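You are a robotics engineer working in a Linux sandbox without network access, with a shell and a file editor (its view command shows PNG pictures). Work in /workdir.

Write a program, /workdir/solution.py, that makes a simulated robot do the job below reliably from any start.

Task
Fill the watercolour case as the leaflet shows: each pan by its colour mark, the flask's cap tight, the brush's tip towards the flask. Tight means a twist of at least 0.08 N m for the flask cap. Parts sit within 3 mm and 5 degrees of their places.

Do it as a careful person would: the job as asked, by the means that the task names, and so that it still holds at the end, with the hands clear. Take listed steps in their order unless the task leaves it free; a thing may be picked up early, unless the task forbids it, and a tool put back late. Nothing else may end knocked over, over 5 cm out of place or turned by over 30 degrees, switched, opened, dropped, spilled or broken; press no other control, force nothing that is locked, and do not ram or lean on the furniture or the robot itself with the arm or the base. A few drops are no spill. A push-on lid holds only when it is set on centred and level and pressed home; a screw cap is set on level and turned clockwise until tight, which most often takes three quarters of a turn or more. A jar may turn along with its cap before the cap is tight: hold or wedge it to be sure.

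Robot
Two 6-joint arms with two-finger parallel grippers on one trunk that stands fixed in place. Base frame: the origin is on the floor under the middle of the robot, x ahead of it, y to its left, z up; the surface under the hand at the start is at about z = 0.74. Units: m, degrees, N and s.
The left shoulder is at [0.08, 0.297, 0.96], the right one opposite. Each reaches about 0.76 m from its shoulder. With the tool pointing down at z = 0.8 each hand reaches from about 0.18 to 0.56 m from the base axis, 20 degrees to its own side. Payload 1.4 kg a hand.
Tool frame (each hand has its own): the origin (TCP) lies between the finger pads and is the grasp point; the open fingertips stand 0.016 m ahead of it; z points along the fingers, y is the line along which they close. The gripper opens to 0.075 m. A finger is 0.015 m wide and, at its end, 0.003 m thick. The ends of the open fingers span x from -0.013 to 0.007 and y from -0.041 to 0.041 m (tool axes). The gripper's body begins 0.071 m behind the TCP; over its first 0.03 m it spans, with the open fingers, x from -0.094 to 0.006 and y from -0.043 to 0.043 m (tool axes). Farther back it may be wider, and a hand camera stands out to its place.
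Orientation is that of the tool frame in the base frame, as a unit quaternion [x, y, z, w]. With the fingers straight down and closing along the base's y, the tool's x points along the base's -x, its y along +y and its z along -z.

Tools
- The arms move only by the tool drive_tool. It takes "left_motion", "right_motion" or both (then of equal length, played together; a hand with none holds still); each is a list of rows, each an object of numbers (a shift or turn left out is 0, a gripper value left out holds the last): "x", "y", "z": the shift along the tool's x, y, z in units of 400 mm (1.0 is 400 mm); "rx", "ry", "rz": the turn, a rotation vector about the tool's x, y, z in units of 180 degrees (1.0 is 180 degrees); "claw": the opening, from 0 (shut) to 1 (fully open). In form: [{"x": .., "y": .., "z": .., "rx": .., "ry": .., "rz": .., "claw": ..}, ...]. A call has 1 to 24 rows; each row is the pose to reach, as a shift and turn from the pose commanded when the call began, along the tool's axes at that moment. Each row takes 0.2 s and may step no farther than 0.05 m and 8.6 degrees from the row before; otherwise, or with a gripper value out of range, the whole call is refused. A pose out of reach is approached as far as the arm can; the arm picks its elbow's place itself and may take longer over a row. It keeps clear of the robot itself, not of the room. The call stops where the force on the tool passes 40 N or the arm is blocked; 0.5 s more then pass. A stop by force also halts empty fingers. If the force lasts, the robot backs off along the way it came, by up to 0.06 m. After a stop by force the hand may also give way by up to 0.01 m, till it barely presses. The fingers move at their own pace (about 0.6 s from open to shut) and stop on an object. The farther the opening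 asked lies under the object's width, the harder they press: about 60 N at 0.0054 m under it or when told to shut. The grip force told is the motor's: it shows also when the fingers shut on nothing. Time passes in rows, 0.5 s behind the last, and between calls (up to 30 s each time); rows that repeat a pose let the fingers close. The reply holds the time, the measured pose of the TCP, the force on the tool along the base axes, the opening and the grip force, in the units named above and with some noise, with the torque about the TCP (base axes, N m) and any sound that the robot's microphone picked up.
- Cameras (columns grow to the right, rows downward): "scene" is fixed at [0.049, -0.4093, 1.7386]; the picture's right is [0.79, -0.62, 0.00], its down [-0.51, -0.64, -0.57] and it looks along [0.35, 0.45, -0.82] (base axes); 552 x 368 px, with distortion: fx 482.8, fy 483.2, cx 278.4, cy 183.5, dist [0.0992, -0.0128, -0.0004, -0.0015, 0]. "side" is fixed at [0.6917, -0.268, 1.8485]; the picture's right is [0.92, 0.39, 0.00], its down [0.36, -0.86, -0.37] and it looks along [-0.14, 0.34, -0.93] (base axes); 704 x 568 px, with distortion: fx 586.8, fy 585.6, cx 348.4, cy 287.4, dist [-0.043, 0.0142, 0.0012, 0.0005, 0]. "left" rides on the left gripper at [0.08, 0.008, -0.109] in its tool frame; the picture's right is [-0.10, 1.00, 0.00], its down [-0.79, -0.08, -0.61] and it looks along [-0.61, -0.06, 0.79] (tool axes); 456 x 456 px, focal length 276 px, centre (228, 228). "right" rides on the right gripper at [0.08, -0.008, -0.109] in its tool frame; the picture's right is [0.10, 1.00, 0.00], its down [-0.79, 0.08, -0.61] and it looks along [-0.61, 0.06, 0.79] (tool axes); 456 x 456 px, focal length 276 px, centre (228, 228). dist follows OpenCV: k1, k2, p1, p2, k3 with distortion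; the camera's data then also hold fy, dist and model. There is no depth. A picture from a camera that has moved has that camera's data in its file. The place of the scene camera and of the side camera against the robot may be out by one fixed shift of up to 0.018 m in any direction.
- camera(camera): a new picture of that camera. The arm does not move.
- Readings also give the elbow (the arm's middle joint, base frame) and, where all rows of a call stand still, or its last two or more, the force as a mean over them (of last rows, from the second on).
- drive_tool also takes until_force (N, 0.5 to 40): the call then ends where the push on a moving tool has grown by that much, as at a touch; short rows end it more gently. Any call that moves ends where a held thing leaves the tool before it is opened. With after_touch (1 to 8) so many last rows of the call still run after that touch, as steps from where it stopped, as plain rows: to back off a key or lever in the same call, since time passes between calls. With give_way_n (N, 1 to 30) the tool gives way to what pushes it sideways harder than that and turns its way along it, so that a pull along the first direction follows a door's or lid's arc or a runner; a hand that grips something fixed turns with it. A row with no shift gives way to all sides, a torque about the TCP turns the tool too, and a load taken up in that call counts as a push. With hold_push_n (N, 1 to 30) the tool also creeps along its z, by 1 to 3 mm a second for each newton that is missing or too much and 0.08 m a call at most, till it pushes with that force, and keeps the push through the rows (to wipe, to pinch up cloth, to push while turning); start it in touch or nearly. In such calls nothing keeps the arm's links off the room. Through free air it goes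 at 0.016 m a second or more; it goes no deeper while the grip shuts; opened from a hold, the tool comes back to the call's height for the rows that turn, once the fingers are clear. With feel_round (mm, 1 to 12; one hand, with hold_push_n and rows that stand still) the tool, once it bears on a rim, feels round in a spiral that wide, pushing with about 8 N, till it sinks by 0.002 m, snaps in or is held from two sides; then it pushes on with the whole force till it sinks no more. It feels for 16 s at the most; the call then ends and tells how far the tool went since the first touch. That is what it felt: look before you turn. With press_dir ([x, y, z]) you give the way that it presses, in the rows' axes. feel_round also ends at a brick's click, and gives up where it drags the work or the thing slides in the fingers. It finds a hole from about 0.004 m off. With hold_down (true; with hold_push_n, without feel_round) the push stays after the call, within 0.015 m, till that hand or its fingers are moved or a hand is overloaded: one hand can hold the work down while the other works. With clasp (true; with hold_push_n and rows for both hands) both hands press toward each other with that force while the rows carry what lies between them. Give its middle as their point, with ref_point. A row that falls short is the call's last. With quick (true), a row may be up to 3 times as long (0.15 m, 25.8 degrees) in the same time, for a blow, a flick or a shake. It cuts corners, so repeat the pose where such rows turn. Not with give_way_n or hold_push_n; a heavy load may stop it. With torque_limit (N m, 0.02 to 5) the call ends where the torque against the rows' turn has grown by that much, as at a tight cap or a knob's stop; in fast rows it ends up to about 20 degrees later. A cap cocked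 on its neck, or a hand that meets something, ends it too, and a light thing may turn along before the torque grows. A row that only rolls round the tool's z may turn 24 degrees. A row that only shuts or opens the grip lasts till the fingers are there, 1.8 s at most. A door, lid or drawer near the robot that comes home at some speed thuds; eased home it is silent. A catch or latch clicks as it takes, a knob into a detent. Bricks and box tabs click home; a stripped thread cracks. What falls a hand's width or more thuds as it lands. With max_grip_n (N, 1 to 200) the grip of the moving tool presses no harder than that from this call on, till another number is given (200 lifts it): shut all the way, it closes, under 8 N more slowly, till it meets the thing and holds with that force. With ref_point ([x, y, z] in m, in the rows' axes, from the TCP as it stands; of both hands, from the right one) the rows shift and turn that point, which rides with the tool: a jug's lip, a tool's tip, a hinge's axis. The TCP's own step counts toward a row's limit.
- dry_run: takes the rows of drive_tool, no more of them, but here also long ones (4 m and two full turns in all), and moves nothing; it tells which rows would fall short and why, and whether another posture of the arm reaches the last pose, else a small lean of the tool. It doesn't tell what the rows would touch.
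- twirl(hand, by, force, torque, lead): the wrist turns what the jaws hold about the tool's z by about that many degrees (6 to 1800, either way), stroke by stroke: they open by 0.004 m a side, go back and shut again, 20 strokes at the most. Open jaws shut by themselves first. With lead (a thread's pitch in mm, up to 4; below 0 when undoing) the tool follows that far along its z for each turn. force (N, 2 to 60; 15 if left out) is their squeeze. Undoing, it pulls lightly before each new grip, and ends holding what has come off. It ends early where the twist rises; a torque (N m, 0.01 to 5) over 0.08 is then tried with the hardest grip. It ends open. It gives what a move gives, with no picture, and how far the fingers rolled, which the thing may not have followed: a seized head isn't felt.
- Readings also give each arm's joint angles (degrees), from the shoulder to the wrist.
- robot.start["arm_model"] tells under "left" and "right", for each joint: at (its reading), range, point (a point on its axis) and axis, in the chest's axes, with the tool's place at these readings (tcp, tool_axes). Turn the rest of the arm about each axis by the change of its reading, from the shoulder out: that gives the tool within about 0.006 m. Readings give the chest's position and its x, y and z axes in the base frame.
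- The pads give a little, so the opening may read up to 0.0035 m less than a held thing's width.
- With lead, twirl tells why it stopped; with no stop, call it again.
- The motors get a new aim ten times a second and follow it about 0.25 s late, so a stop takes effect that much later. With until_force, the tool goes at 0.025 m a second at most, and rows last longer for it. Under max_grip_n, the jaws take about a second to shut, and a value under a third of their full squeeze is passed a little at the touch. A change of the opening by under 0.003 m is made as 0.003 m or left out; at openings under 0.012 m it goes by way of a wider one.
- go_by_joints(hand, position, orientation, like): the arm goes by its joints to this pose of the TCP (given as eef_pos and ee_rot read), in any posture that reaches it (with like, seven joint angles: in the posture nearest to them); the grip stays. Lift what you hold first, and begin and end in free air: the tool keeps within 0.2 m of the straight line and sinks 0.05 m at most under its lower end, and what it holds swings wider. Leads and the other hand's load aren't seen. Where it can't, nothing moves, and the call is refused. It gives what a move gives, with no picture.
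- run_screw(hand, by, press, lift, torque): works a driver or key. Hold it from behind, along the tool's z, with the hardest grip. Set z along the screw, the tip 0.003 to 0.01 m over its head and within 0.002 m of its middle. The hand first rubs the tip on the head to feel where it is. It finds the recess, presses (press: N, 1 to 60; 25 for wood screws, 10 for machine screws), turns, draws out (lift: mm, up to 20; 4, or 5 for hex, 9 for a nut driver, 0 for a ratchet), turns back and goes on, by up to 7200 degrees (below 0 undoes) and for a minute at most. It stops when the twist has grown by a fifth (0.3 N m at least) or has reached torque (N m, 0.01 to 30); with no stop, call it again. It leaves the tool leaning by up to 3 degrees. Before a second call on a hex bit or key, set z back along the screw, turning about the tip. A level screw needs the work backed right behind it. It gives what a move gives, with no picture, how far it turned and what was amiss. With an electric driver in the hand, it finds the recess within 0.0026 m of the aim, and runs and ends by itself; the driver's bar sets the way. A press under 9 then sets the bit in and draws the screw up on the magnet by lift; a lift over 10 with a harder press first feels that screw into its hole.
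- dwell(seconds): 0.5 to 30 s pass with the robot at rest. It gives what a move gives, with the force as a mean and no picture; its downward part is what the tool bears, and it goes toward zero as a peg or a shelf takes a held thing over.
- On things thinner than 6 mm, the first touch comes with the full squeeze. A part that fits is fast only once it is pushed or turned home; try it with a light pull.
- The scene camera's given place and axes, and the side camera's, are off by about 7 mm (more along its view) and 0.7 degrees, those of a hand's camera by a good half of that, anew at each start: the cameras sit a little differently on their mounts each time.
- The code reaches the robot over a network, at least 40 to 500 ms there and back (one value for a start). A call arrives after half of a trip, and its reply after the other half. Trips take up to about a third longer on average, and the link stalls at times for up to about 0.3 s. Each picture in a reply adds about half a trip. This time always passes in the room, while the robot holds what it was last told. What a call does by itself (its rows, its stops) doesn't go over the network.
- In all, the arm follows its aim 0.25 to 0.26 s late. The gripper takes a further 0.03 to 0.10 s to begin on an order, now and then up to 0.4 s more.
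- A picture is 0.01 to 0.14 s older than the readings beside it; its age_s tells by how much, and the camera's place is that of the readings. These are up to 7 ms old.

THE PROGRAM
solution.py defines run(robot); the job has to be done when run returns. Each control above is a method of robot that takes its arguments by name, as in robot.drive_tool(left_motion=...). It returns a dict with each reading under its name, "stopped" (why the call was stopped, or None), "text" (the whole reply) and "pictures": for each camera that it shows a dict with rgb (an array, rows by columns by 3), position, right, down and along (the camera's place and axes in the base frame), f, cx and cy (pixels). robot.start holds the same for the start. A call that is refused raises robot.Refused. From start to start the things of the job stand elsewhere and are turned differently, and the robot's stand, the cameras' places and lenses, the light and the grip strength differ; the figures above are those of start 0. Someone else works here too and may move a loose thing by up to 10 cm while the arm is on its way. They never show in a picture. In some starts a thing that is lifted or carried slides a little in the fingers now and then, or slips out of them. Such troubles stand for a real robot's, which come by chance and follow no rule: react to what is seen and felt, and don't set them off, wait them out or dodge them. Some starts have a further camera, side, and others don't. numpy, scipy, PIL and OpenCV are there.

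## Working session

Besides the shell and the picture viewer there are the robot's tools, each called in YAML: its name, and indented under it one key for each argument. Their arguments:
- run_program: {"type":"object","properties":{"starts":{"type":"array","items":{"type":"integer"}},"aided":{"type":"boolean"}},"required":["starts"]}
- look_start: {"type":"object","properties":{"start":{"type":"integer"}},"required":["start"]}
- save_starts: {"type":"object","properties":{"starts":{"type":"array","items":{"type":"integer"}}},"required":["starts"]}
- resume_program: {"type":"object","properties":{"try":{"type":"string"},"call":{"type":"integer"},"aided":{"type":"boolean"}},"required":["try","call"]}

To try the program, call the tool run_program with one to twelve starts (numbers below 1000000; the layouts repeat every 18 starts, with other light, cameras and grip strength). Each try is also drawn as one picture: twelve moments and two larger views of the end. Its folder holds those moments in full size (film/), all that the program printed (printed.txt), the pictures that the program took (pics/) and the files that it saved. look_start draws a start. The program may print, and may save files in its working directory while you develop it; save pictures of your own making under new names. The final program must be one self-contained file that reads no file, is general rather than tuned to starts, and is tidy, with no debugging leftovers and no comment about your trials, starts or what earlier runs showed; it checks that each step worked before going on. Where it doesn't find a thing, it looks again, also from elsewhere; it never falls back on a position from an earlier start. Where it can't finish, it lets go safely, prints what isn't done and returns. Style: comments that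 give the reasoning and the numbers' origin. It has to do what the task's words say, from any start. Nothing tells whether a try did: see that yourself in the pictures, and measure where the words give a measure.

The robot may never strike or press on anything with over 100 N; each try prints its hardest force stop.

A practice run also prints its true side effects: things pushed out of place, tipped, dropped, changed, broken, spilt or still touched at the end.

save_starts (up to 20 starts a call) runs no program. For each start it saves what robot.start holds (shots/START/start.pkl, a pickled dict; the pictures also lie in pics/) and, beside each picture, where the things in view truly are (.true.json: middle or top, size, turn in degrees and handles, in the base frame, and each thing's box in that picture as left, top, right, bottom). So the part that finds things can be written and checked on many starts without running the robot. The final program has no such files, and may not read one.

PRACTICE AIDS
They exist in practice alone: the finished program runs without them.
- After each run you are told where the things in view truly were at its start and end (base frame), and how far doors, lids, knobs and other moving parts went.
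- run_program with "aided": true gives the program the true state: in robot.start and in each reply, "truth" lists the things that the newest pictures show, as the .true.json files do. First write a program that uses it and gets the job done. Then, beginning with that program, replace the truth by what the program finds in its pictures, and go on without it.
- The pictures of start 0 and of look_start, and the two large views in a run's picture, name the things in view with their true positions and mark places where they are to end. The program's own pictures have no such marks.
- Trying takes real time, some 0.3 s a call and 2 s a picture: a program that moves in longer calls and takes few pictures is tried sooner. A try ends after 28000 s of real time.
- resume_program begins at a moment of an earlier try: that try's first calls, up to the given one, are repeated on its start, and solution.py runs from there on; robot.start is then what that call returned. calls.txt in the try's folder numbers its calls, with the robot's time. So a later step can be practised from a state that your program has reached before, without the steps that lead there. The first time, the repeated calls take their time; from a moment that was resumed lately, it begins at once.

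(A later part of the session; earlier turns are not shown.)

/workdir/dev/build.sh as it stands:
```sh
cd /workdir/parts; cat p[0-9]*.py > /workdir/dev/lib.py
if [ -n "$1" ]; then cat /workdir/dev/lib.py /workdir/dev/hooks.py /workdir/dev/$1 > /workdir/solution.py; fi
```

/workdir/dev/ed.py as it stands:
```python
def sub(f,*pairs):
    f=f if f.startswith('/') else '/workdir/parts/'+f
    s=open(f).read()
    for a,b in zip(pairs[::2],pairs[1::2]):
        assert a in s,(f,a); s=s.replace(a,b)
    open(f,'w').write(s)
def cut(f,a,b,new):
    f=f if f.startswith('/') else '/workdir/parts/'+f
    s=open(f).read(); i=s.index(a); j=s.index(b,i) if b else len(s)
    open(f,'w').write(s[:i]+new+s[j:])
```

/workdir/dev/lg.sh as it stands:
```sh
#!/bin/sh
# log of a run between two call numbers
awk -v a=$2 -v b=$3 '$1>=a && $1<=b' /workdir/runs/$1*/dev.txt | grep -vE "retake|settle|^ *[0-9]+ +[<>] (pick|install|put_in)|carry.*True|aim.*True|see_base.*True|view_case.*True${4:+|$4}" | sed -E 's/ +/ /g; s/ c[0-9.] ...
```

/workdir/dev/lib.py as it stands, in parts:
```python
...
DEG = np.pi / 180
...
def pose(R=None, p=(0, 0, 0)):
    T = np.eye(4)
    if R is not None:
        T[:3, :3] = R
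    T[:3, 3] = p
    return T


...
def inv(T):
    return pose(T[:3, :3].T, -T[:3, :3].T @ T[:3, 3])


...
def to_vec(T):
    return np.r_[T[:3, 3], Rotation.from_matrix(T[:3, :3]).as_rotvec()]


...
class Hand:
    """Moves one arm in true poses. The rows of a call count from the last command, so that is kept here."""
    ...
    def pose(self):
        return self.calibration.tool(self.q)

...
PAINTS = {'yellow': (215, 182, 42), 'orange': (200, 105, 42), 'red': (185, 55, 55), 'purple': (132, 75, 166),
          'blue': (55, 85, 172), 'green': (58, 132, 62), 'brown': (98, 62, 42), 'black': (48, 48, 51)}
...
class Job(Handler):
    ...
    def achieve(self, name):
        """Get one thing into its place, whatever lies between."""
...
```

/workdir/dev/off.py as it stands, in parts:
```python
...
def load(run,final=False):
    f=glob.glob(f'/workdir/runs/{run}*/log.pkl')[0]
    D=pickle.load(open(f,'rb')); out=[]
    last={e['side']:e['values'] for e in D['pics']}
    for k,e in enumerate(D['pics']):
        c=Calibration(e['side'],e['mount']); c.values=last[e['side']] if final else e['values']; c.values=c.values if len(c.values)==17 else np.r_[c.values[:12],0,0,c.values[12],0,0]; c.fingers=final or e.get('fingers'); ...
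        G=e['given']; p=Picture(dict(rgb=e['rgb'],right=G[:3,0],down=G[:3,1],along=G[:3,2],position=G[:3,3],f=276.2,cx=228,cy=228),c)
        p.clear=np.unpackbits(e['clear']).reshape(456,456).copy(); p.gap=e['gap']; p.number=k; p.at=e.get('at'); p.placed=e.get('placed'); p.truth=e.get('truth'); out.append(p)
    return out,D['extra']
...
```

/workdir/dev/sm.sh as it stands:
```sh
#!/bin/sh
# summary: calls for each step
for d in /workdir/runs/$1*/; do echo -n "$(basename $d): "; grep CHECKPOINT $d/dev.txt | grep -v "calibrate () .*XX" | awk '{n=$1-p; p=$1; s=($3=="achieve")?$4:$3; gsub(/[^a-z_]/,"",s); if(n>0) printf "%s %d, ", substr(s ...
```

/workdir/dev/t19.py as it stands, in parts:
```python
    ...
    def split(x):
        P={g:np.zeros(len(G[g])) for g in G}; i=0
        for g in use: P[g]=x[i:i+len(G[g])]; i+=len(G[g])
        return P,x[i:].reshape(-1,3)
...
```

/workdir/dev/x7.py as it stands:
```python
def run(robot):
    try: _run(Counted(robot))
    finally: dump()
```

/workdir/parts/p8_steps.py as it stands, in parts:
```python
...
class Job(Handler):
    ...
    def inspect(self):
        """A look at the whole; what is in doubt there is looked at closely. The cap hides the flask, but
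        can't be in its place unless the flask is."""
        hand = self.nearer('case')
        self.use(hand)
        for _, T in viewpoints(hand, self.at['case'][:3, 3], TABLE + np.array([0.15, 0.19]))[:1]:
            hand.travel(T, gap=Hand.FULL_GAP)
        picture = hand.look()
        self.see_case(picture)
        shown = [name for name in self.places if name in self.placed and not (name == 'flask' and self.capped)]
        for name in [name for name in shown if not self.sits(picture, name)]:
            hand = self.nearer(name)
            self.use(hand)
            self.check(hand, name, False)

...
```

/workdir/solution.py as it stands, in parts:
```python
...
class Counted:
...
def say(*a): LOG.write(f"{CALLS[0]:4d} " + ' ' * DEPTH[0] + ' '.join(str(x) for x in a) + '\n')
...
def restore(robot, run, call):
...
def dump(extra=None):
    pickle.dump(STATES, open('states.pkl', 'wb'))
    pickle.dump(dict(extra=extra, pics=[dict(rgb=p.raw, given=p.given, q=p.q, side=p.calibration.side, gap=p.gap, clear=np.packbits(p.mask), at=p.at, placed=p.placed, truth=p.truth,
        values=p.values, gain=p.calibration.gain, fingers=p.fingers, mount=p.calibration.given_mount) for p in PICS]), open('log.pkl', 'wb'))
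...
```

```bash
cd /workdir; sh dev/sm.sh 037; grep -n "inspect" runs/037_start123/dev.txt | head -3; grep -h "SHORT\|STOPPED" runs/037*/dev.txt | grep -v torque | cut -c1-200 | head -20; grep -h "left \(True\|False\)\|right \(True\|False\)" runs/037*/dev.txt | cut -c1-170
```

```text
037_start118: calibr 75, bring_ 19, calibr 22, insert 20, yellow 21, orange 18, red 20, purple 20, blue 20, green 20, brown 22, black 16, flask 17, cap 77, brush 18, 
037_start119: calibr 75, bring_ 25, calibr 25, insert 22, yellow 21, orange 21, red 21, purple 20, blue 22, green 21, brown 16, black 19, flask 18, cap 76, brush 21, 
037_start120: calibr 76, bring_ 44, calibr 23, insert 22, yellow 18, orange 16, red 19, purple 19, blue 20, green 23, brown 20, black 22, flask 22, cap 73, brush 18, 
037_start121: calibr 79, bring_ 32, calibr 22, insert 25, yellow 20, orange 22, red 18, purple 23, blue 17, green 19, brown 21, black 23, flask 22, cap 79, brush 26, 
037_start122: calibr 75, bring_ 59, calibr 22, insert 21, yellow 73, orange 17, red 22, purple 22, blue 18, green 17, brown 20, black 19, flask 17, cap 70, brush 18, 
037_start123: calibr 78, bring_ 32, calibr 22, insert 26, yellow 23, orange 21, red 20, purple 20, blue 23, green 18, brown 22, black 23, flask 22, cap 97, brush 20, insert 222, insert 237, 
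333: 467 > inspect
362: 477 < inspect = None 
555: 689 > inspect
  75 left True 7 off [ 0.2  0.3  0.4 -2.4  1.  -0. ] mount [-3.3 -1.8  7.9  0.3  0.2 -0.2] base [-11.1  -2.1   1.    0.3  -0.5] rms [0.9 0.9 0.7 0.1 0.1 0.1]
  75 right True 7 off [-0.   0.3  0.8  0.3  1.5  4.5] mount [-2.1 -1.   4.7  0.1  0.2  0.2] base [ 4.7  0.2  0.3 -0.3 -0.9] rms [0.7 1.  0.6 0.1 0.1 0.1]
 116 left True 11 off [ 0.2  0.5  0.4 -2.5  1.1  0.1] mount [-3.3 -1.8  8.1  0.3  0.2 -0.1] base [-11.8  -2.1   1.5   0.2  -0.6] rms [0.6 0.8 0.7 0.1 0.1 0.1]
 116 right True 11 off [-0.   0.5  0.8  0.2  1.5  4.6] mount [-2.3 -1.2  4.8 -0.   0.2  0.2] base [ 4.6  0.1  1.2 -0.3 -0.9] rms [0.7 0.8 0.4 0.1 0.1 0.1]
  75 left True 7 off [-0.   0.2 -0.3  4.4  0.   2. ] mount [-1.2 -2.3  4.9 -0.   0.2 -0.3] base [19.   2.3 -5.2  0.5 -0.4] rms [0.4 0.7 0.4 0.1 0.1 0.1]
  75 right True 7 off [ 0.1  0.4  0.3 -1.2 -1.2 -1.8] mount [-0.2  1.2  0.1 -0.3  0.2  0.1] base [-3.3  2.5 -0.4 -0.2 -0.6] rms [1.5 1.4 1.2 0.1 0.  0.1]
 125 left True 11 off [-0.1  0.4 -0.2  4.2  0.2  2. ] mount [-1.3 -2.   5.   0.1  0.3 -0.3] base [17.8  1.7 -3.7  0.5 -0.4] rms [0.5 0.7 0.5 0.1 0.1 0.1]
 125 right True 11 off [ 0.1  0.5  0.2 -1.2 -1.3 -1.7] mount [-0.2  1.1  0.2 -0.3  0.2  0.2] base [-3.7  2.6 -0.1 -0.1 -0.6] rms [1.3 1.2 1.3 0.1 0.1 0.1]
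  76 left True 7 off [-0.   0.   0.3  0.6  0.5 -1.7] mount [ 2.4 -1.3  5.  -0.2  0.4 -0. ] base [ 3.7 -2.6 -0.4  0.1 -0.2] rms [1.  0.8 0.4 0.1 0.1 0.1]
  76 right True 7 off [-0.1  0.1  0.5  0.5  1.  -3.6] mount [ 3.7  0.4  3.4  0.1  0.4 -0. ] base [ 5.3 -4.3  0.1 -0.2 -0.3] rms [0.6 1.2 0.6 0.1 0.1 0.1]
 143 left True 11 off [-0.   0.1  0.4  0.5  0.5 -1.6] mount [ 2.4 -1.4  5.  -0.2  0.4  0.1] base [ 4.6 -2.1 -0.   0.1 -0.3] rms [0.9 0.8 0.3 0.1 0.1 0.1]
 143 right True 11 off [-0.1  0.2  0.5  0.3  0.9 -3.6] mount [ 3.6  0.5  3.4  0.1  0.4 -0. ] base [ 5.  -4.4  1.6 -0.2 -0.2] rms [0.6 1.  0.6 0.1 0.1 0.1]
  79 left True 7 off [-0.  -0.   0.3  2.3  1.3  0.2] mount [-1.  -0.7 -2.2  0.1  0.1 -0.4] base [13.  -1.7 -1.9  0.3 -0.2] rms [0.7 1.1 0.5 0.  0.1 0.1]
  79 right True 7 off [ 0.1  0.4 -0.3 -3.7 -1.3  0.6] mount [-6.1  1.8  3.3  0.3 -0.  -0.2] base [-15.1   3.4   2.2   0.1  -0.2] rms [1.  1.1 0.8 0.1 0.1 0.1]
 133 left True 11 off [-0.2  0.   0.4  2.2  1.5  0.4] mount [-1.2 -0.6 -1.8  0.1  0.1 -0.1] base [13.9 -1.  -1.6  0.1 -0.2] rms [0.7 1.  0.6 0.  0.1 0.1]
 133 right True 11 off [ 0.1  0.4 -0.  -4.  -1.5  0.7] mount [-6.1  1.6  3.5  0.2  0.1 -0.2] base [-14.2   3.3   2.4   0.2  -0.4] rms [0.9 1.1 0.7 0.1 0.1 0.1]
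  75 left True 7 off [-0.   0.4 -0.2  3.5 -0.2 -3.4] mount [-4.3 -1.6  2.  -0.2  0.4 -0.1] base [11.3 -2.6 -3.4  0.3 -0.5] rms [1.1 0.8 0.5 0.1 0.1 0.1]
  75 right True 7 off [-0.2  0.3  0.7  1.6 -0.   1.9] mount [ 0.  -2.3  0.3 -0.1  0.4  0.1] base [ 6.9  0.5 -0.4 -0.4 -0.7] rms [1.4 0.8 0.4 0.1 0.  0.1]
 156 left True 11 off [-0.   0.5  0.2  3.  -0.1 -3.4] mount [-4.6 -1.6  2.1 -0.2  0.4 -0.1] base [12.5 -2.5 -1.2  0.2 -0.5] rms [1.  0.7 0.6 0.1 0.  0.1]
 156 right True 11 off [-0.1  0.4  0.7  1.6 -0.1  1.8] mount [ 0.  -2.   0.4 -0.1  0.4  0. ] base [ 7.2 -1.3 -0.1 -0.3 -0.7] rms [1.1 0.7 0.3 0.1 0.  0.1]
  78 left True 7 off [ 0.1  0.3 -0.  -0.9 -1.7  2.8] mount [ 1.  -1.7  3.6  0.1 -0.1 -0.6] base [-3.8  4.4 -1.6  0.3 -0.6] rms [0.9 1.  0.5 0.  0.1 0.1]
  78 right True 7 off [-0.8  0.5  0.1  2.6  2.8 -2.4] mount [4.7 3.3 3.9 0.4 0.2 0.2] base [10.2 -5.2 -1.4 -0.5 -0.5] rms [0.5 0.9 0.5 0.1 0.1 0.1]
 132 left True 11 off [ 0.2  0.5  0.1 -1.  -1.7  2.9] mount [ 1.1 -1.6  3.6  0.1 -0.1 -0.4] base [-3.7  4.5 -0.9  0.3 -0.7] rms [0.8 0.8 0.4 0.  0.1 0.1]
 132 right True 11 off [-0.9  0.6  0.1  2.5  2.8 -2.6] mount [ 4.7  3.3  4.   0.4  0.2 -0. ] base [ 8.8 -5.2 -0.6 -0.5 -0.5] rms [0.5 0.9 0.7 0.1 0.1 0.1]
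```

```bash
cd /workdir; sh dev/lg.sh 037_start123 465 510; grep "sits" runs/037_start1*/dev.txt | grep " insert = " | sed -E 's/ +/ /g' | cut -c1-130
```

```text
 467 sits p101 brush = True fit66/0.92 [-1.4 0.1 -0. -0.1 0.2 0.3] true(401,100,19,-139,t0)
 467 < achieve = True 
 467 CHECKPOINT achieve ('brush',) t=1042.5 cpu=68
 467 > inspect
 471 sits p102 insert = False fit177/0.97 [-0. 0. -0.1 -0.1 -0.1 0. ] true(460,51,12,-139,t0)
 471 sits p102 yellow = True fit43/0.83 [-0.3 0.6 0.1 -0. -0.4 -0. ] true(517,67,12,41,t0)
 471 sits p102 orange = True fit62/1.00 [-0.2 0.8 0.2 -0.1 0. 0.1] true(490,44,12,41,t0)
 471 sits p102 red = True fit68/1.00 [-0.2 0.9 0.2 0.1 0.1 0. ] true(463,20,12,41,t0)
 471 sits p102 purple = True fit68/1.00 [ 0.2 0.5 0. 0. 0. -0.2] true(435,-3,12,-139,t0)
 471 sits p102 blue = True fit68/1.00 [-0. 0.6 0. -0. -0.2 -0.2] true(484,105,12,41,t0)
 471 sits p102 green = True fit68/1.00 [-0. 0.3 -0.2 0.2 -0.1 -0.5] true(457,82,12,-140,t0)
 471 sits p102 brown = True fit65/1.00 [ 0.3 0.2 -0.3 0.2 -0. 0.1] true(429,58,12,-139,t0)
 471 sits p102 black = True fit68/1.00 [ 0.1 0.1 -0.4 0.1 0.1 -0.2] true(402,35,12,41,t0)
 471 sits p102 cap = True fit43/0.96 [-0.1 0.1 -0.1 -0. -0.2 0. ] true(379,-35,50,78,t0)
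 471 sits p102 brush = True fit72/1.00 [-1.2 0. -0. 0. -0.5 0. ] true(401,100,19,-139,t0)
 473 sits p103 insert = False fit157/0.97 [ 0.2 -0.1 -0.9 -0.1 0. 0.1] true(460,51,12,-139,t0)
 475 sits p104 insert = False fit147/0.98 [ 0.3 -0.1 -0.7 -0. 0. 0.1] true(460,51,12,-139,t0)
 477 sits p105 insert = False fit142/0.96 [ 0.4 -0.3 -0.8 0. -0.1 0.1] true(460,51,12,-139,t0)
 477 < inspect = None 
 477 > achieve insert
 479 see_askew p106 insert 15.0m 261.8m = True (458.8,48.1,11.6,-139.5)t0true(460,51,12,-139,t0)
 484 close_on <insert left w8 l15 g7.3> = True 
 485 see_held <insert left w8 l15 g7.3> p107 = True [-0.3 0.4 -0.5 -0.1 0.1 -0.2]
 488 see_held <insert left w8 l15 g7.3> p108 = True [-0. 0.1 0. 0.1 -0.1 0.1]
 488 see_base p108 (-30.0,18.0,-727.6,0.0) = False (425.4,43.4,-0.2,-139.5)true(426,45,0,-139,t0)
 490 see_base p109 (-30.0,18.0,-727.6,0.0) = False (425.4,43.4,-0.2,-139.5)true(426,45,0,-139,t0)
 494 see_held <insert left w8 l15 g7.3> p111 = True [ 0. 0. -0. 0. -0. 0.1]
 503 lower <insert left w8 l15 g7.3> (460.2,49.3,12.3,-139.6) 0 = False [-3.3 7.1 13.5 1.1 0.5 0. ]
 505 see_held <insert left w8 l15 g7.3> p112 = True [-0.2 0.3 -0.1 1.2 0.6 0.1]
 507 see_held <insert left w8 l15 g7.3> p113 = True [ 0. 0. -0. -0. -0.1 0. ]
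 509 see_held <insert left w8 l15 g7.3> p114 = True [ 0. 0. -0. -0. -0.1 -0. ]
runs/037_start118/dev.txt: 136 sits p50 insert = True fit462/0.99 [-0.5 -0.3 -0.5 -0. 0.1 0.1] true(394,-52,12,-50,t0)
runs/037_start118/dev.txt: 407 sits p96 insert = True fit195/0.99 [ 0. 0. -0. -0.2 -0. -0. ] true(394,-51,12,-50,t0)
runs/037_start119/dev.txt: 147 sits p52 insert = True fit442/0.98 [ 0.5 -0.2 -0.5 0.1 -0. -0.1] true(391,-36,12,178,t0)
runs/037_start119/dev.txt: 425 sits p98 insert = True fit221/0.99 [-0.1 -0.1 -0. 0.3 -0.2 -0. ] true(391,-37,12,178,t0)
runs/037_start120/dev.txt: 165 sits p54 insert = True fit411/1.00 [ 0. -0.3 -0.7 -0.5 0.1 -0. ] true(358,23,12,-62,t0)
runs/037_start120/dev.txt: 438 sits p99 insert = True fit196/0.99 [-0. 0.1 -0.1 -0.4 -0. -0. ] true(358,23,12,-62,t0)
runs/037_start121/dev.txt: 158 sits p58 insert = True fit455/0.99 [ 0.4 0.4 -0.5 0.1 -0. -0.2] true(394,-104,12,172,t0)
runs/037_start121/dev.txt: 450 sits p106 insert = True fit222/0.99 [-0. -0. -0. 0.2 -0.1 0. ] true(394,-103,12,172,t0)
runs/037_start122/dev.txt: 177 sits p57 insert = True fit424/0.99 [-0.5 -0.2 -0.5 -0.1 0. -0. ] true(381,73,12,-88,t0)
runs/037_start122/dev.txt: 494 sits p113 insert = True fit187/0.97 [ 0. 0.1 -0. -0.3 0.1 0. ] true(381,73,12,-88,t0)
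runs/037_start123/dev.txt: 158 sits p53 insert = True fit444/0.99 [-0.3 -0.2 -0.5 0. 0. 0. ] true(460,51,12,-139,t0)
runs/037_start123/dev.txt: 471 sits p102 insert = False fit177/0.97 [-0. 0. -0.1 -0.1 -0.1 0. ] true(460,51,12,-139,t0)
runs/037_start123/dev.txt: 473 sits p103 insert = False fit157/0.97 [ 0.2 -0.1 -0.9 -0.1 0. 0.1] true(460,51,12,-139,t0)
runs/037_start123/dev.txt: 475 sits p104 insert = False fit147/0.98 [ 0.3 -0.1 -0.7 -0. 0. 0.1] true(460,51,12,-139,t0)
runs/037_start123/dev.txt: 477 sits p105 insert = False fit142/0.96 [ 0.4 -0.3 -0.8 0. -0.1 0.1] true(460,51,12,-139,t0)
```

```bash
cd /workdir/dev && cat > e1.py <<'EOF'
from ed import *
sub('p8_steps.py',
'''        """A look at the whole; what is in doubt there is looked at closely. The cap hides the flask, but
        can't be in its place unless the flask is."""''',
'''        """A look at the whole; what is in doubt there is looked at closely. The pans hide much of the insert
        and the cap hides the flask, but they can't be in their places unless these are."""''',
'''        shown = [name for name in self.places if name in self.placed and not (name == 'flask' and self.capped)]
''',
'''        covered = {'insert': self.placed & PAINTS.keys(), 'flask': self.capped}
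        shown = [name for name in self.places if name in self.placed and not covered.get(name)]
''')
EOF
python3 e1.py; cd ..; sh dev/lg.sh 037_start122 178 250; echo;  sh dev/lg.sh 037_start123 350 450 "nudge|stroke True"
```

```text
 182 see p58 yellow 20.0m 209.4m = True (445.7,-174.7,1.3,-77.1)true(447,-172,0,-77,t0)
 187 close_on <yellow right w32 l25 g30.7> = True 
 188 see_held <yellow right w32 l25 g30.7> p59 = True [-2.2 -0. -1.1 -0.3 0.2 -0.2]
 191 see_held <yellow right w32 l25 g30.7> p60 = True [-0. 0. 0. -0. -0. -0.]
 196 tip_in <yellow right w32 l25 g30.7> (402.9,127.9,11.1,-88.0) 0 = False [-2.5 0.7 8.6 0.2 0.8 0.2]
 198 see_held <yellow right w32 l25 g30.7> p61 = True [ 0.1 -0. 0.4 0.2 -0.4 0.1]
 200 see_held <yellow right w32 l25 g30.7> p62 = True [-0. -0. 0. 0. -0. -0.]
 206 tip_in <yellow right w32 l25 g30.7> (401.9,128.4,11.4,-87.6) 1 = False [-1.7 2.5 7.7 -0.2 0.9 -0.6]
 208 see_held <yellow right w32 l25 g30.7> p63 = True [ 0. 0. -0. 0. -0. -0.]
 210 see_held <yellow right w32 l25 g30.7> p64 = True [ 0. 0. -0. 0. -0. 0.]
 215 tip_in <yellow right w32 l25 g30.7> (404.1,128.3,12.1,-88.3) 2 = False [ 3.1 2.7 7. 0.5 -0.5 -0.6]
 217 see_held <yellow right w32 l25 g30.7> p65 = True [-0. 0. 0. -0. -0. -0.]
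 222 tip_in <yellow right w32 l25 g30.7> (403.1,128.7,12.3,-88.0) 3 = False [-2.4 0.8 7. 0.1 0.9 0.1]
 223 > put_back <yellow right w32 l25 g30.7>
 226 see_held <yellow right w32 l25 g30.7> p66 = True [-0. -0. 0. 0. -0. 0.]
 229 < put_back = None 
 235 see p68 yellow 20.0m 209.4m = True (532.2,6.3,2.5,-149.7)true(531,8,0,-150,t0)
 240 close_on <yellow left w21 l20 g19.9> = True 
 241 see_held <yellow left w21 l20 g19.9> p69 = True [ 0. 0.7 0.3 -0.3 0. -0. ]
 244 see_held <yellow left w21 l20 g19.9> p70 = True [ 0. 0.1 0.1 -0. 0. -0. ]
 247 tip_in <yellow left w21 l20 g19.9> (404.0,127.5,10.8,-87.4) 0 = True [ 1.2 1.1 2.3 0.2 0.1 -0.4]
 250 sits p71 yellow = True fit57/0.92 [-0.4 1.1 0.5 0.5 0. -0.3] true(405,128,12,-88,t0)
 250 < achieve = True 
 250 CHECKPOINT achieve ('yellow',) t=471.5 cpu=69
 250 > achieve orange

 350 sits p90 flask = True fit60/0.90 [ 0.3 0.3 0. -0.4 -0.3 0.2] true(379,-36,12,-49,t0)
 350 < achieve = True 
 350 CHECKPOINT achieve ('flask',) t=772.3 cpu=66
 350 > achieve cap
 353 see p91 cap 20.0m 209.4m = True (426.4,-263.0,0.0,0.1)true(429,-261,0,-82,t0)
 357 close_on <cap right w29 l0 g27.7> = True 
 358 see_held <cap right w29 l0 g27.7> p92 = True [-0.5 0.4 0.3 -0.1 0.1 -0. ]
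 362 see_held <cap right w29 l0 g27.7> p93 = True [ 0.1 -0. 0.1 0. 0. 0. ]
 366 hook 1 1.5 0.6760926475575246 9.016793826301717
 372 hook -1 1.5 0.5226366371297031 9.016793826301717
 378 hook 1 -0.5 0.8558932592502844 9.016793826301717
 382 hook -1 3.5 0.6246459310145225 9.016793826301717
 382 tip_on <cap right w29 l0 g27.4> (377.0,-38.6,49.2,160.7) 0 = False [-1.8 -3.4 9.6 -1.3 0.7 0.1]
 384 see_held <cap right w29 l0 g27.4> p94 = True [ 0. -0. 0. 0. 0. 0.]
 389 hook 1 3.5 -3.0126585542463724 8.428706805866604
 389 tip_on <cap right w29 l0 g27.4> (378.2,-39.7,50.0,160.5) 1 = True [ 0.3 -2.1 5.4 -0.1 0.3 -0.1]
 389 > tighten
 429 STOPPED drive_tool stopped in row 5 (right hand): the torque grew by the amount asked; the commanded pose is now the measured one
 429 stroke False 0.01 0.04 0.0281 [ 1.1 -1.2 2. -0.2 0.1 -71.3]
 438 STOPPED drive_tool stopped in row 3 (right hand): the torque grew by the amount asked; the commanded pose is now the measured one
 438 stroke False 0.05 0.07 0.0271 [ 1.3 0.9 -2.7 -0.7 0. -83.8]
 445 sits p95 cap = False fit35/0.81 [-0.1 -0.2 0.1 0.3 -0.2 0. ] true(379,-35,50,78,t0)
 447 sits p96 cap = True fit40/0.98 [-0.3 -0.2 0.2 0. -0.1 -0. ] true(379,-35,50,78,t0)
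 447 < tighten = True 
 447 < achieve = True 
 447 CHECKPOINT achieve ('cap',) t=1011.8 cpu=68
 447 > achieve brush
 449 see p97 brush 20.0m 209.4m = True (611.2,-117.8,17.4,-121.5)true(611,-117,12,-122,t0)
```

```bash
cd /workdir; sh dev/build.sh x7.py; python3 -c "import ast;ast.parse(open('/workdir/solution.py').read())"
```

```text
(no output)
```

run_program:
  starts: [124,125,126,127,128,129,130,135]
  aided: true

```text
start 124: the simulator could not run this start; take another

start 125: the simulator could not run this start; take another

start 126: the simulator could not run this start; take another

start 127: the program ran to its end; ended at 1363 s after 671 calls; force stops 1, the hardest at 40 N; side effects: none; picture: runs/038_start127/film.png
truly, at the start (base frame, m): watercolour case middle [0.503, -0.053, 0.752], turned -90.0 degrees; pan insert middle [0.536, 0.179, 0.751], turned 88.0 degrees; paint pan middle [0.381, -0.251, 0.747], turned -66.0 degrees; paint pan middle [0.336, 0.085, 0.747], turned 123.0 degrees; paint pan middle [0.434, 0.413, 0.747], turned 128.0 degrees; paint pan middle [0.368, -0.392, 0.747], turned -49.0 degrees; paint pan middle [0.377, 0.028, 0.747], turned -114.0 degrees; paint pan middle [0.359, -0.128, 0.747], turned 23.0 degrees; paint pan middle [0.269, -0.209, 0.747], turned -127.0 degrees; paint pan middle [0.423, 0.279, 0.747], turned -160.0 degrees; water flask middle [0.476, -0.241, 0.764], turned -91.0 degrees; wash brush middle [0.614, -0.29, 0.757], turned -73.0 degrees; flask cap middle [0.543, -0.251, 0.747], turned 139.0 degrees; brush rest middle [0.611, -0.282, 0.748], turned -73.0 degrees
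truly, at the end (base frame, m): watercolour case middle [0.346, -0.086, 0.752], turned -79.0 degrees; pan insert middle [0.358, -0.052, 0.763], turned -79.0 degrees; paint pan middle [0.372, 0.006, 0.759], turned -79.0 degrees; paint pan middle [0.379, -0.029, 0.759], turned 101.0 degrees; paint pan middle [0.387, -0.064, 0.759], turned 101.0 degrees; paint pan middle [0.393, -0.1, 0.759], turned -79.0 degrees; paint pan middle [0.323, -0.004, 0.759], turned -79.0 degrees; paint pan middle [0.331, -0.039, 0.759], turned -79.0 degrees; paint pan middle [0.337, -0.074, 0.759], turned 101.0 degrees; paint pan middle [0.344, -0.109, 0.759], turned -79.0 degrees; water flask middle [0.392, -0.166, 0.776], turned -81.0 degrees; wash brush middle [0.286, -0.08, 0.764], turned -79.0 degrees; flask cap middle [0.392, -0.166, 0.797], turned -35.0 degrees
The case is filled.

start 128: the simulator could not run this start; take another

start 129: the simulator could not run this start; take another

start 130: the simulator could not run this start; take another

start 135: the simulator could not run this start; take another
```

```bash
cd /workdir; df -h /workdir /tmp | cat; du -sh runs; free -m; ls runs | tail -12; ls runs/038*; ps aux --sort=-%mem | head -5 | cut -c1-150
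```

```text
Filesystem      Size  Used Avail Use% Mounted on
/dev/vda        252G  6.6G   75G   9% /
/dev/vda        252G  6.6G   75G   9% /
5.1G	runs
               total        used        free      shared  buff/cache   available
Mem:            3984         353        3557          13         305        3631
Swap:              0           0           0
037_start120
037_start121
037_start122
037_start123
038_start124
038_start125
038_start126
038_start127
038_start128
038_start129
038_start130
038_start135
runs/038_start124:
dev.txt
pics
printed.txt
solution.py

runs/038_start125:
dev.txt
pics
printed.txt
solution.py

runs/038_start126:
dev.txt
pics
printed.txt
solution.py

runs/038_start127:
calls.txt
dev.txt
film
film.png
log.pkl
pics
printed.txt
solution.py
states.pkl

runs/038_start128:
dev.txt
pics
printed.txt
solution.py

runs/038_start129:
dev.txt
pics
printed.txt
solution.py

runs/038_start130:
dev.txt
pics
printed.txt
solution.py

runs/038_start135:
dev.txt
pics
printed.txt
solution.py
USER       PID %CPU %MEM    VSZ   RSS TTY      STAT START   TIME COMMAND
root         1  0.4  0.3  65960 13992 ?        S<Ll 11:40   2:02 /process_api --firecracker-init --addr 0.0.0.0:2024 --max-ws-buffer-size 32768 --bloc
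agent     7645  0.0  0.1   7112  4212 ?        R    19:13   0:00 ps aux --sort=-%mem
agent     7647  0.0  0.0   7696  3364 ?        S    19:13   0:00 cut -c1-150
```

```bash
cd /workdir; for d in runs/038*; do echo "$d $(stat -c %y $d/solution.py | cut -c12-19) $(stat -c %y $d/dev.txt | cut -c12-19) pics $(ls $d/pics | wc -l) printed $(wc -c < $d/printed.txt) | $(tail -1 $d/dev.txt | cut -c1-110)"; done; for d in runs/037*; do echo "$d $(stat -c %y $d/solution.py | cut -c12-19) $(stat -c %y $d/dev.txt | cut -c12-19)"; done; cat runs/038_start124/printed.txt | tail -5
```

```text
runs/038_start124 17:47:32 18:00:48 pics 204 printed 0 |  361     settle left (392.3,-88.3,51.5,-17.9) = 1.0m [ 0.2 -0.8 -0.4]
runs/038_start125 17:47:35 18:59:32 pics 202 printed 0 |  353     aim <black left w21 lean0 c0.8 gap20.0> (24.0,-7.0,-727.6,0.0) 24.0m = True 
runs/038_start126 17:47:30 18:59:31 pics 214 printed 0 |  363     aim <cap right w29 lean0 c0.5 gap27.2> (88.0,30.0,-689.6,-90.0) 28.0m = True 
runs/038_start127 17:47:08 19:12:25 pics 280 printed 20 |  670 < inspect = None 
runs/038_start128 17:47:08 18:59:31 pics 206 printed 0 |  354     aim <black left w21 lean15 c1.2 gap19.8> (24.0,-7.0,-727.6,0.0) 24.0m = True 
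runs/038_start129 17:47:08 17:59:22 pics 210 printed 0 |  375        stroke True 0.01 0.0 0.0281 [-0.6  0.4  1.1 -0.2 -0.3 -0.3]
runs/038_start130 17:47:08 17:58:19 pics 188 printed 0 |  325     tip_in <brown right w32 lean0 c1.1 gap30.9> (356.2,-88.9,10.8,-11.0) 0 = True [ 0.  -0.   0.3 -0.2 -0
runs/038_start135 17:47:34 17:58:19 pics 192 printed 0 |  332     tip_in <black left w21 lean0 c0.8 gap19.8> (374.3,13.4,11.6,-75.8) 0 = True [ 0.6  0.1  1.  -0.1 -0. 
runs/037_start118 17:14:17 17:27:19
runs/037_start119 17:14:17 17:26:55
runs/037_start120 17:14:15 17:27:56
runs/037_start121 17:14:15 17:27:52
runs/037_start122 17:14:38 17:28:12
runs/037_start123 17:14:38 17:44:19
```

```bash
cd /workdir; sed -i "s/p=Picture(dict(rgb=e\['rgb'\]/p=Picture(dict(rgb=e['rgb'] if 'rgb' in e else cv2.imdecode(e['jpg'],1)/" dev/off.py; sh dev/lg.sh 038_start127 405 652 "nudge|stroke True|see_held.*= True \[ ?-?0\.? " 130
```

```text
 409 see p102 flask 20.0m 209.4m = True (476.5,-239.8,0.7,-0.5)true(476,-241,0,-91,t0)
 414 close_on <flask right w32 l0 g31.4> = True 
 415 see_held <flask right w32 l0 g31.4> p103 = True [ 0.2 -2. -0.4 -0.2 0.7 -0.1]
 423 tip_in <flask right w32 l0 g31.4> (422.4,-144.6,11.9,21.6) 0 = False [ 4.4 -3.1 11.3 -1.2 -0.7 -0.1]
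 433 tip_in <flask right w32 l0 g31.4> (423.1,-145.9,12.6,21.4) 1 = False [ 2.9 -0.9 10.4 -0. -0.1 -0.4]
 440 tip_in <flask right w32 l0 g31.4> (423.4,-145.9,12.7,21.4) 2 = False [ 4.6 -1.5 10.4 -0.5 -0.5 -0.3]
 447 tip_in <flask right w32 l0 g31.4> (423.2,-145.5,12.5,21.4) 3 = False [ 2.7 -0.6 10.8 0.2 -0.2 -0.6]
 448 > put_back <flask right w32 l0 g31.4>
 453 < put_back = None 
 457 see p111 flask 20.0m 209.4m = True (451.1,-243.5,0.8,-0.7)true(450,-243,0,-91,t0)
 462 close_on <flask right w32 l0 g31.4> = True 
 463 see_held <flask right w32 l0 g31.4> p112 = True [ 0.2 -1.2 -0.3 -0.4 0.6 -0.1]
 466 see_held <flask right w32 l0 g31.4> p113 = True [-0.3 -2.2 2. -2.9 0.2 -0.1]
 472 tip_in <flask right w32 l0 g31.4> (422.3,-144.4,12.3,21.6) 0 = False [ 0.4 -4.3 9.3 -1.6 0.2 -0.4]
 479 tip_in <flask right w32 l0 g31.4> (423.3,-145.9,13.0,21.3) 1 = True [-0.9 0.2 -2.1 -0.1 0.9 -0.1]
 482 sits p116 flask = True fit73/0.92 [ 0.1 -0.2 0.9 -0.1 0.2 -0.3] true(422,-145,12,-69,t0)
 482 < achieve = True 
 482 CHECKPOINT achieve ('flask',) t=1010.7 cpu=564
 482 > achieve cap
 486 see p117 cap 20.0m 209.4m = True (544.2,-248.8,0.3,3.3)true(543,-251,0,139,t0)
 491 close_on <cap right w29 l0 g27.4> = True 
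 492 see_held <cap right w29 l0 g27.4> p118 = True [-0.4 1.8 -0.5 0.1 -0.1 0. ]
 496 see_held <cap right w29 l0 g27.1> p119 = True [ 0.1 -1.8 2.4 -0.6 0. 0. ]
 505 hook 1 1.5 0.18305734608003998 7.9370848680728745
 511 hook -1 1.5 0.3973032568318491 7.9370848680728745
 517 hook 1 -0.5 -1.0670991448062939 7.9370848680728745
 523 hook -1 3.5 -4.609767331341885 7.9370848680728745
 523 tip_on <cap right w29 l0 g27.1> (422.9,-143.9,50.4,-158.3) 0 = True [ 6. 0.6 3.3 0.2 -0.7 0.1]
 523 > tighten
 534 STOPPED drive_tool stopped in row 2 (right hand): the force on the tool passed its limit at 40 N (the readings are from after
 586 see_base p121 (88.0,30.0,-689.6,0.0) = False (362.6,-73.2,0.0,-68.3)true(346,-86,0,-79,t0)
 586 sits p121 cap = False fit26/1.00 [0. 0. 0. 0. 0. 0.] true(392,-167,56,-33,t0)
 588 see_base p122 (88.0,30.0,-689.6,0.0) = False (362.6,-73.2,0.0,-68.3)true(346,-86,0,-79,t0)
 588 sits p122 cap = False None [0. 0. 0. 0. 0. 0.] true(392,-167,56,-33,t0)
 590 sits p123 cap = False fit23/0.62 [1.3 0.6 0.5 0.1 0.1 0. ] true(392,-167,56,-33,t0)
 591 sits p124 flask = False fit20/0.27 [-0.2 -0.4 -0.1 0.2 -0.2 0.3] true(392,-167,12,-79,t0)
 591 < tighten = False 
 593 > tighten
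 640 STOPPED drive_tool stopped in row 4 (right hand): the torque grew by the amount asked; the commanded pose is now the measured
 640 stroke False 0.05 0.02 0.0274 [ -0.1 -0.2 0.1 -0.1 -0.2 -78.9]
 647 sits p127 cap = False fit33/0.79 [-0.2 -0. 0.2 -0. -0.1 -0. ] true(392,-166,50,-35,t0)
 649 sits p128 cap = True fit40/1.00 [-0. -0.2 0.2 0. -0.1 0. ] true(392,-166,50,-35,t0)
 649 < tighten = True 
 649 < achieve = True 
 649 CHECKPOINT achieve ('cap',) t=1325.3 cpu=566
 649 > achieve brush
 651 see p129 brush 20.0m 209.4m = True (616.8,-290.0,18.9,-72.2)true(614,-290,12,-73,t0)
```

```bash
cd /workdir; awk '$1>=405 && $1<=425' runs/038_start127/dev.txt | sed -E 's/ +/ /g' | cut -c1-150;  awk '$1>=520 && $1<=590' runs/038_start127/dev.txt | sed -E 's/ +/ /g' | cut -c1-150; sed -n 530,537p runs/038_start127/calls.txt | cut -c1-250; grep -E "left True|right True" runs/038_start127/dev.txt
```

```text
 409 see p102 flask 20.0m 209.4m = True (476.5,-239.8,0.7,-0.5)true(476,-241,0,-91,t0)
 413 settle right (476.5,-239.8,34.7,0.0) = 2.8m [-2.3 -0.3 -1.6]
 414 close_on <flask right w32 lean0 c0.0 gap31.4> = True 
 415 see_held <flask right w32 lean0 c0.0 gap31.4> p103 = True [ 0.2 -2. -0.4 -0.2 0.7 -0.1]
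 416 < pick = <flask right w32 lean0 c0.0 gap31.4> 
 416 > put_in <flask right w32 lean0 c0.0 gap31.4>
 417 carry <flask right w32 lean0 c0.0 gap31.4> (422.0,-144.0,42.3,21.0) = True 
 418 see_held <flask right w32 lean0 c0.0 gap31.4> p104 = True [ 0. 0. -0. 0. -0. 0.]
 418 see_base p104 (88.0,30.0,-727.6,90.0) = True (362.1,-73.8,-0.5,-68.4)true(362,-74,0,-69,t0)
 418 aim <flask right w32 lean0 c0.0 gap31.4> (88.0,30.0,-727.6,90.0) 29.5m = True 
 422 settle right (423.3,-145.9,64.7,20.3) = 1.0m [ 0.5 -0.3 0.8]
 423 tip_in <flask right w32 lean0 c0.0 gap31.4> (422.4,-144.6,11.9,21.6) 0 = False [ 4.4 -3.1 11.3 -1.2 -0.7 -0.1]
 425 see_held <flask right w32 lean0 c0.0 gap31.4> p105 = True [-0. 0. -0. 0. 0. 0.]
 425 see_base p105 (88.0,30.0,-727.6,90.0) = True (363.3,-74.6,0.5,-68.6)true(362,-74,0,-69,t0)
 521 settle right (432.8,-139.1,77.7,-70.3) 1.0m = 8.3m [-7. -3.4 -2.8]
 523 hook -1 3.5 -4.609767331341885 7.9370848680728745
 523 tip_on <cap right w29 lean0 c0.5 gap27.1> (422.9,-143.9,50.4,-158.3) 0 = True [ 6. 0.6 3.3 0.2 -0.7 0.1]
 523 > tighten
 525 settle right (422.9,-143.9,72.9,0.0) = 22.3m [ -5.1 1.3 -21.6]
 528 settle right (422.9,-143.9,71.4,0.0) = 24.3m [ -9.8 -3.1 -22.1]
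 531 settle right (422.9,-143.9,69.9,0.0) = 28.3m [-13.5 -5.2 -24.4]
 534 STOPPED drive_tool stopped in row 2 (right hand): the force on the tool passed its limit at 40 N (the readings are from after the stop); the comm
 534 settle right (422.9,-143.9,69.9,0.0) = 32.7m [-16.1 -3.5 -28.3]
 538 settle right (422.9,-143.9,69.9,0.0) = 1.0m [-0.8 0.4 0.5]
 544 settle right (422.9,-143.9,69.9,0.0) = 2.0m [ 0.7 -0.2 1.9]
 548 settle right (422.9,-143.9,69.9,0.0) = 1.1m [-0.3 0.3 1. ]
 552 settle right (422.9,-143.9,69.9,0.0) = 1.1m [-0.4 0.5 0.8]
 556 settle right (422.9,-143.9,69.9,0.0) = 1.0m [-0.5 -0. 0.9]
 561 settle right (422.9,-143.9,69.9,0.0) = 1.0m [ 0.1 -0.1 0.9]
 564 settle right (422.9,-143.9,69.9,0.0) = 0.1m [-0.1 -0. 0.1]
 570 settle right (422.9,-143.9,69.9,0.0) = 2.5m [1.5 0.7 1.9]
 576 settle right (422.9,-143.9,69.9,0.0) = 2.2m [1.7 0.6 1.3]
 581 settle right (422.9,-143.9,69.9,0.0) = 1.5m [ 0.6 -0. 1.4]
 586 see_base p121 (88.0,30.0,-689.6,0.0) = False (362.6,-73.2,0.0,-68.3)true(346,-86,0,-79,t0)
 586 sits p121 cap = False fit26/1.00 [0. 0. 0. 0. 0. 0.] true(392,-167,56,-33,t0)
 588 see_base p122 (88.0,30.0,-689.6,0.0) = False (362.6,-73.2,0.0,-68.3)true(346,-86,0,-79,t0)
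 588 sits p122 cap = False None [0. 0. 0. 0. 0. 0.] true(392,-167,56,-33,t0)
 590 see_base p123 (88.0,30.0,-689.6,0.0) = True (346.0,-84.8,-0.1,-79.0)true(346,-86,0,-79,t0)
 590 sits p123 cap = False fit23/0.62 [1.3 0.6 0.5 0.1 0.1 0. ] true(392,-167,56,-33,t0)
530 1112.8 s drive_tool
531 1114.6 s drive_tool
532 1116.9 s drive_tool
533 1118.2 s drive_tool
534 1119.3 s drive_tool
535 1121.7 s drive_tool
536 1122.9 s drive_tool
537 1124.6 s drive_tool
  74 left True 7 off [ 0.3 -0.   1.3 -0.4 -0.   1.1] mount [ 4.2 -0.2 -1.9 -0.1  0.2 -0.5] base [ 2.2  0.3  1.4  0.4 -0.7] rms [1.1 1.1 0.6 0.1 0.1 0.1]
  74 right True 7 off [-0.1  0.4  0.4 -0.3  1.2 -0.4] mount [-1.3 -0.3  3.  -0.   0.6  0.4] base [ 0.7 -2.5  0.8 -0.2 -0.7] rms [0.8 0.6 0.5 0.1 0.  0.1]
 139 left True 11 off [ 0.2  0.2  1.3 -0.5  0.1  1.2] mount [ 4.2 -0.2 -1.7 -0.1  0.3 -0.4] base [ 1.6  0.9  1.9  0.3 -0.9] rms [0.9 0.9 0.6 0.1 0.1 0.1]
 139 right True 11 off [-0.1  0.4  0.5 -0.5  1.2 -0.4] mount [-1.4 -0.2  3.   0.   0.6  0.4] base [ 0.7 -2.5  1.2 -0.2 -0.7] rms [0.8 0.5 0.5 0.1 0.  0.1]
```

```bash
cd /workdir; cat > dev/x12.py <<'EOF'
_drive = Hand.drive
def _d(self, commands, gap=None, **o):
    r = _drive(self, commands, gap, **o)
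    extra = [l for l in self.reply['text'].split('\n') if not l.startswith(('left_', 'right_', 'chest', 't:'))]
    say('DRIVE', len(commands), gap, 'read-cmd', (self.read[:3, 3] - self.command[:3, 3]) * 1e3, to_vec(inv(self.command) @ self.read)[3:] / DEG, 'F', self.reply[self.side + '_ft_force'], 'z', round(self.pose[2, 3] * 1e3 - 740, 1), extra)
    return r
Hand.drive = _d
def run(robot):
    try:
        job = restore(Counted(robot), '038_start127', 482)
        job.achieve('cap')
    finally: dump()
EOF
sh dev/build.sh x12.py; sed -n 515,527p runs/038_start127/calls.txt | tr '\n' ';'
```

```text
515 1077.2 s drive_tool;516 1082.0 s drive_tool;517 1084.7 s drive_tool;518 1088.2 s drive_tool;519 1089.3 s drive_tool;520 1090.4 s drive_tool;521 1091.5 s drive_tool;522 1096.2 s drive_tool;523 1098.9 s drive_tool;524 1100.0 s drive_tool;525 1103.5 s drive_tool;526 1105.8 s drive_tool;527 1107.1 s drive_tool;
```

resume_program:
  try: "038_start127"
  call: 482
  aided: true

```text
start 127: the program ran to its end; ended at 1209 s after 97 calls; force stops 0; side effects: none; picture: runs/039_start127/film.png
truly, at the start (base frame, m): watercolour case middle [0.503, -0.053, 0.752], turned -90.0 degrees; pan insert middle [0.536, 0.179, 0.751], turned 88.0 degrees; paint pan middle [0.381, -0.251, 0.747], turned -66.0 degrees; paint pan middle [0.336, 0.085, 0.747], turned 123.0 degrees; paint pan middle [0.434, 0.413, 0.747], turned 128.0 degrees; paint pan middle [0.368, -0.392, 0.747], turned -49.0 degrees; paint pan middle [0.377, 0.028, 0.747], turned -114.0 degrees; paint pan middle [0.359, -0.128, 0.747], turned 23.0 degrees; paint pan middle [0.269, -0.209, 0.747], turned -127.0 degrees; paint pan middle [0.423, 0.279, 0.747], turned -160.0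 degrees; water flask middle [0.476, -0.241, 0.764], turned -91.0 degrees; wash brush middle [0.614, -0.29, 0.757], turned -73.0 degrees; flask cap middle [0.543, -0.251, 0.747], turned 139.0 degrees; brush rest middle [0.611, -0.282, 0.748], turned -73.0 degrees
truly, at the end (base frame, m): watercolour case middle [0.363, -0.074, 0.752], turned -69.0 degrees; pan insert middle [0.368, -0.039, 0.763], turned -69.0 degrees; paint pan middle [0.372, 0.02, 0.759], turned -69.0 degrees; paint pan middle [0.385, -0.014, 0.759], turned 111.0 degrees; paint pan middle [0.398, -0.047, 0.759], turned 111.0 degrees; paint pan middle [0.411, -0.081, 0.759], turned -69.0 degrees; paint pan middle [0.326, 0.002, 0.759], turned -69.0 degrees; paint pan middle [0.339, -0.032, 0.759], turned -69.0 degrees; paint pan middle [0.352, -0.065, 0.759], turned 111.0 degrees; paint pan middle [0.364, -0.099, 0.759], turned -69.0 degrees; water flask middle [0.422, -0.145, 0.776], turned -70.0 degrees; wash brush middle [0.614, -0.29, 0.757], turned -73.0 degrees; flask cap middle [0.422, -0.145, 0.797], turned -26.0 degrees; brush rest middle [0.611, -0.282, 0.748], turned -73.0 degrees
```

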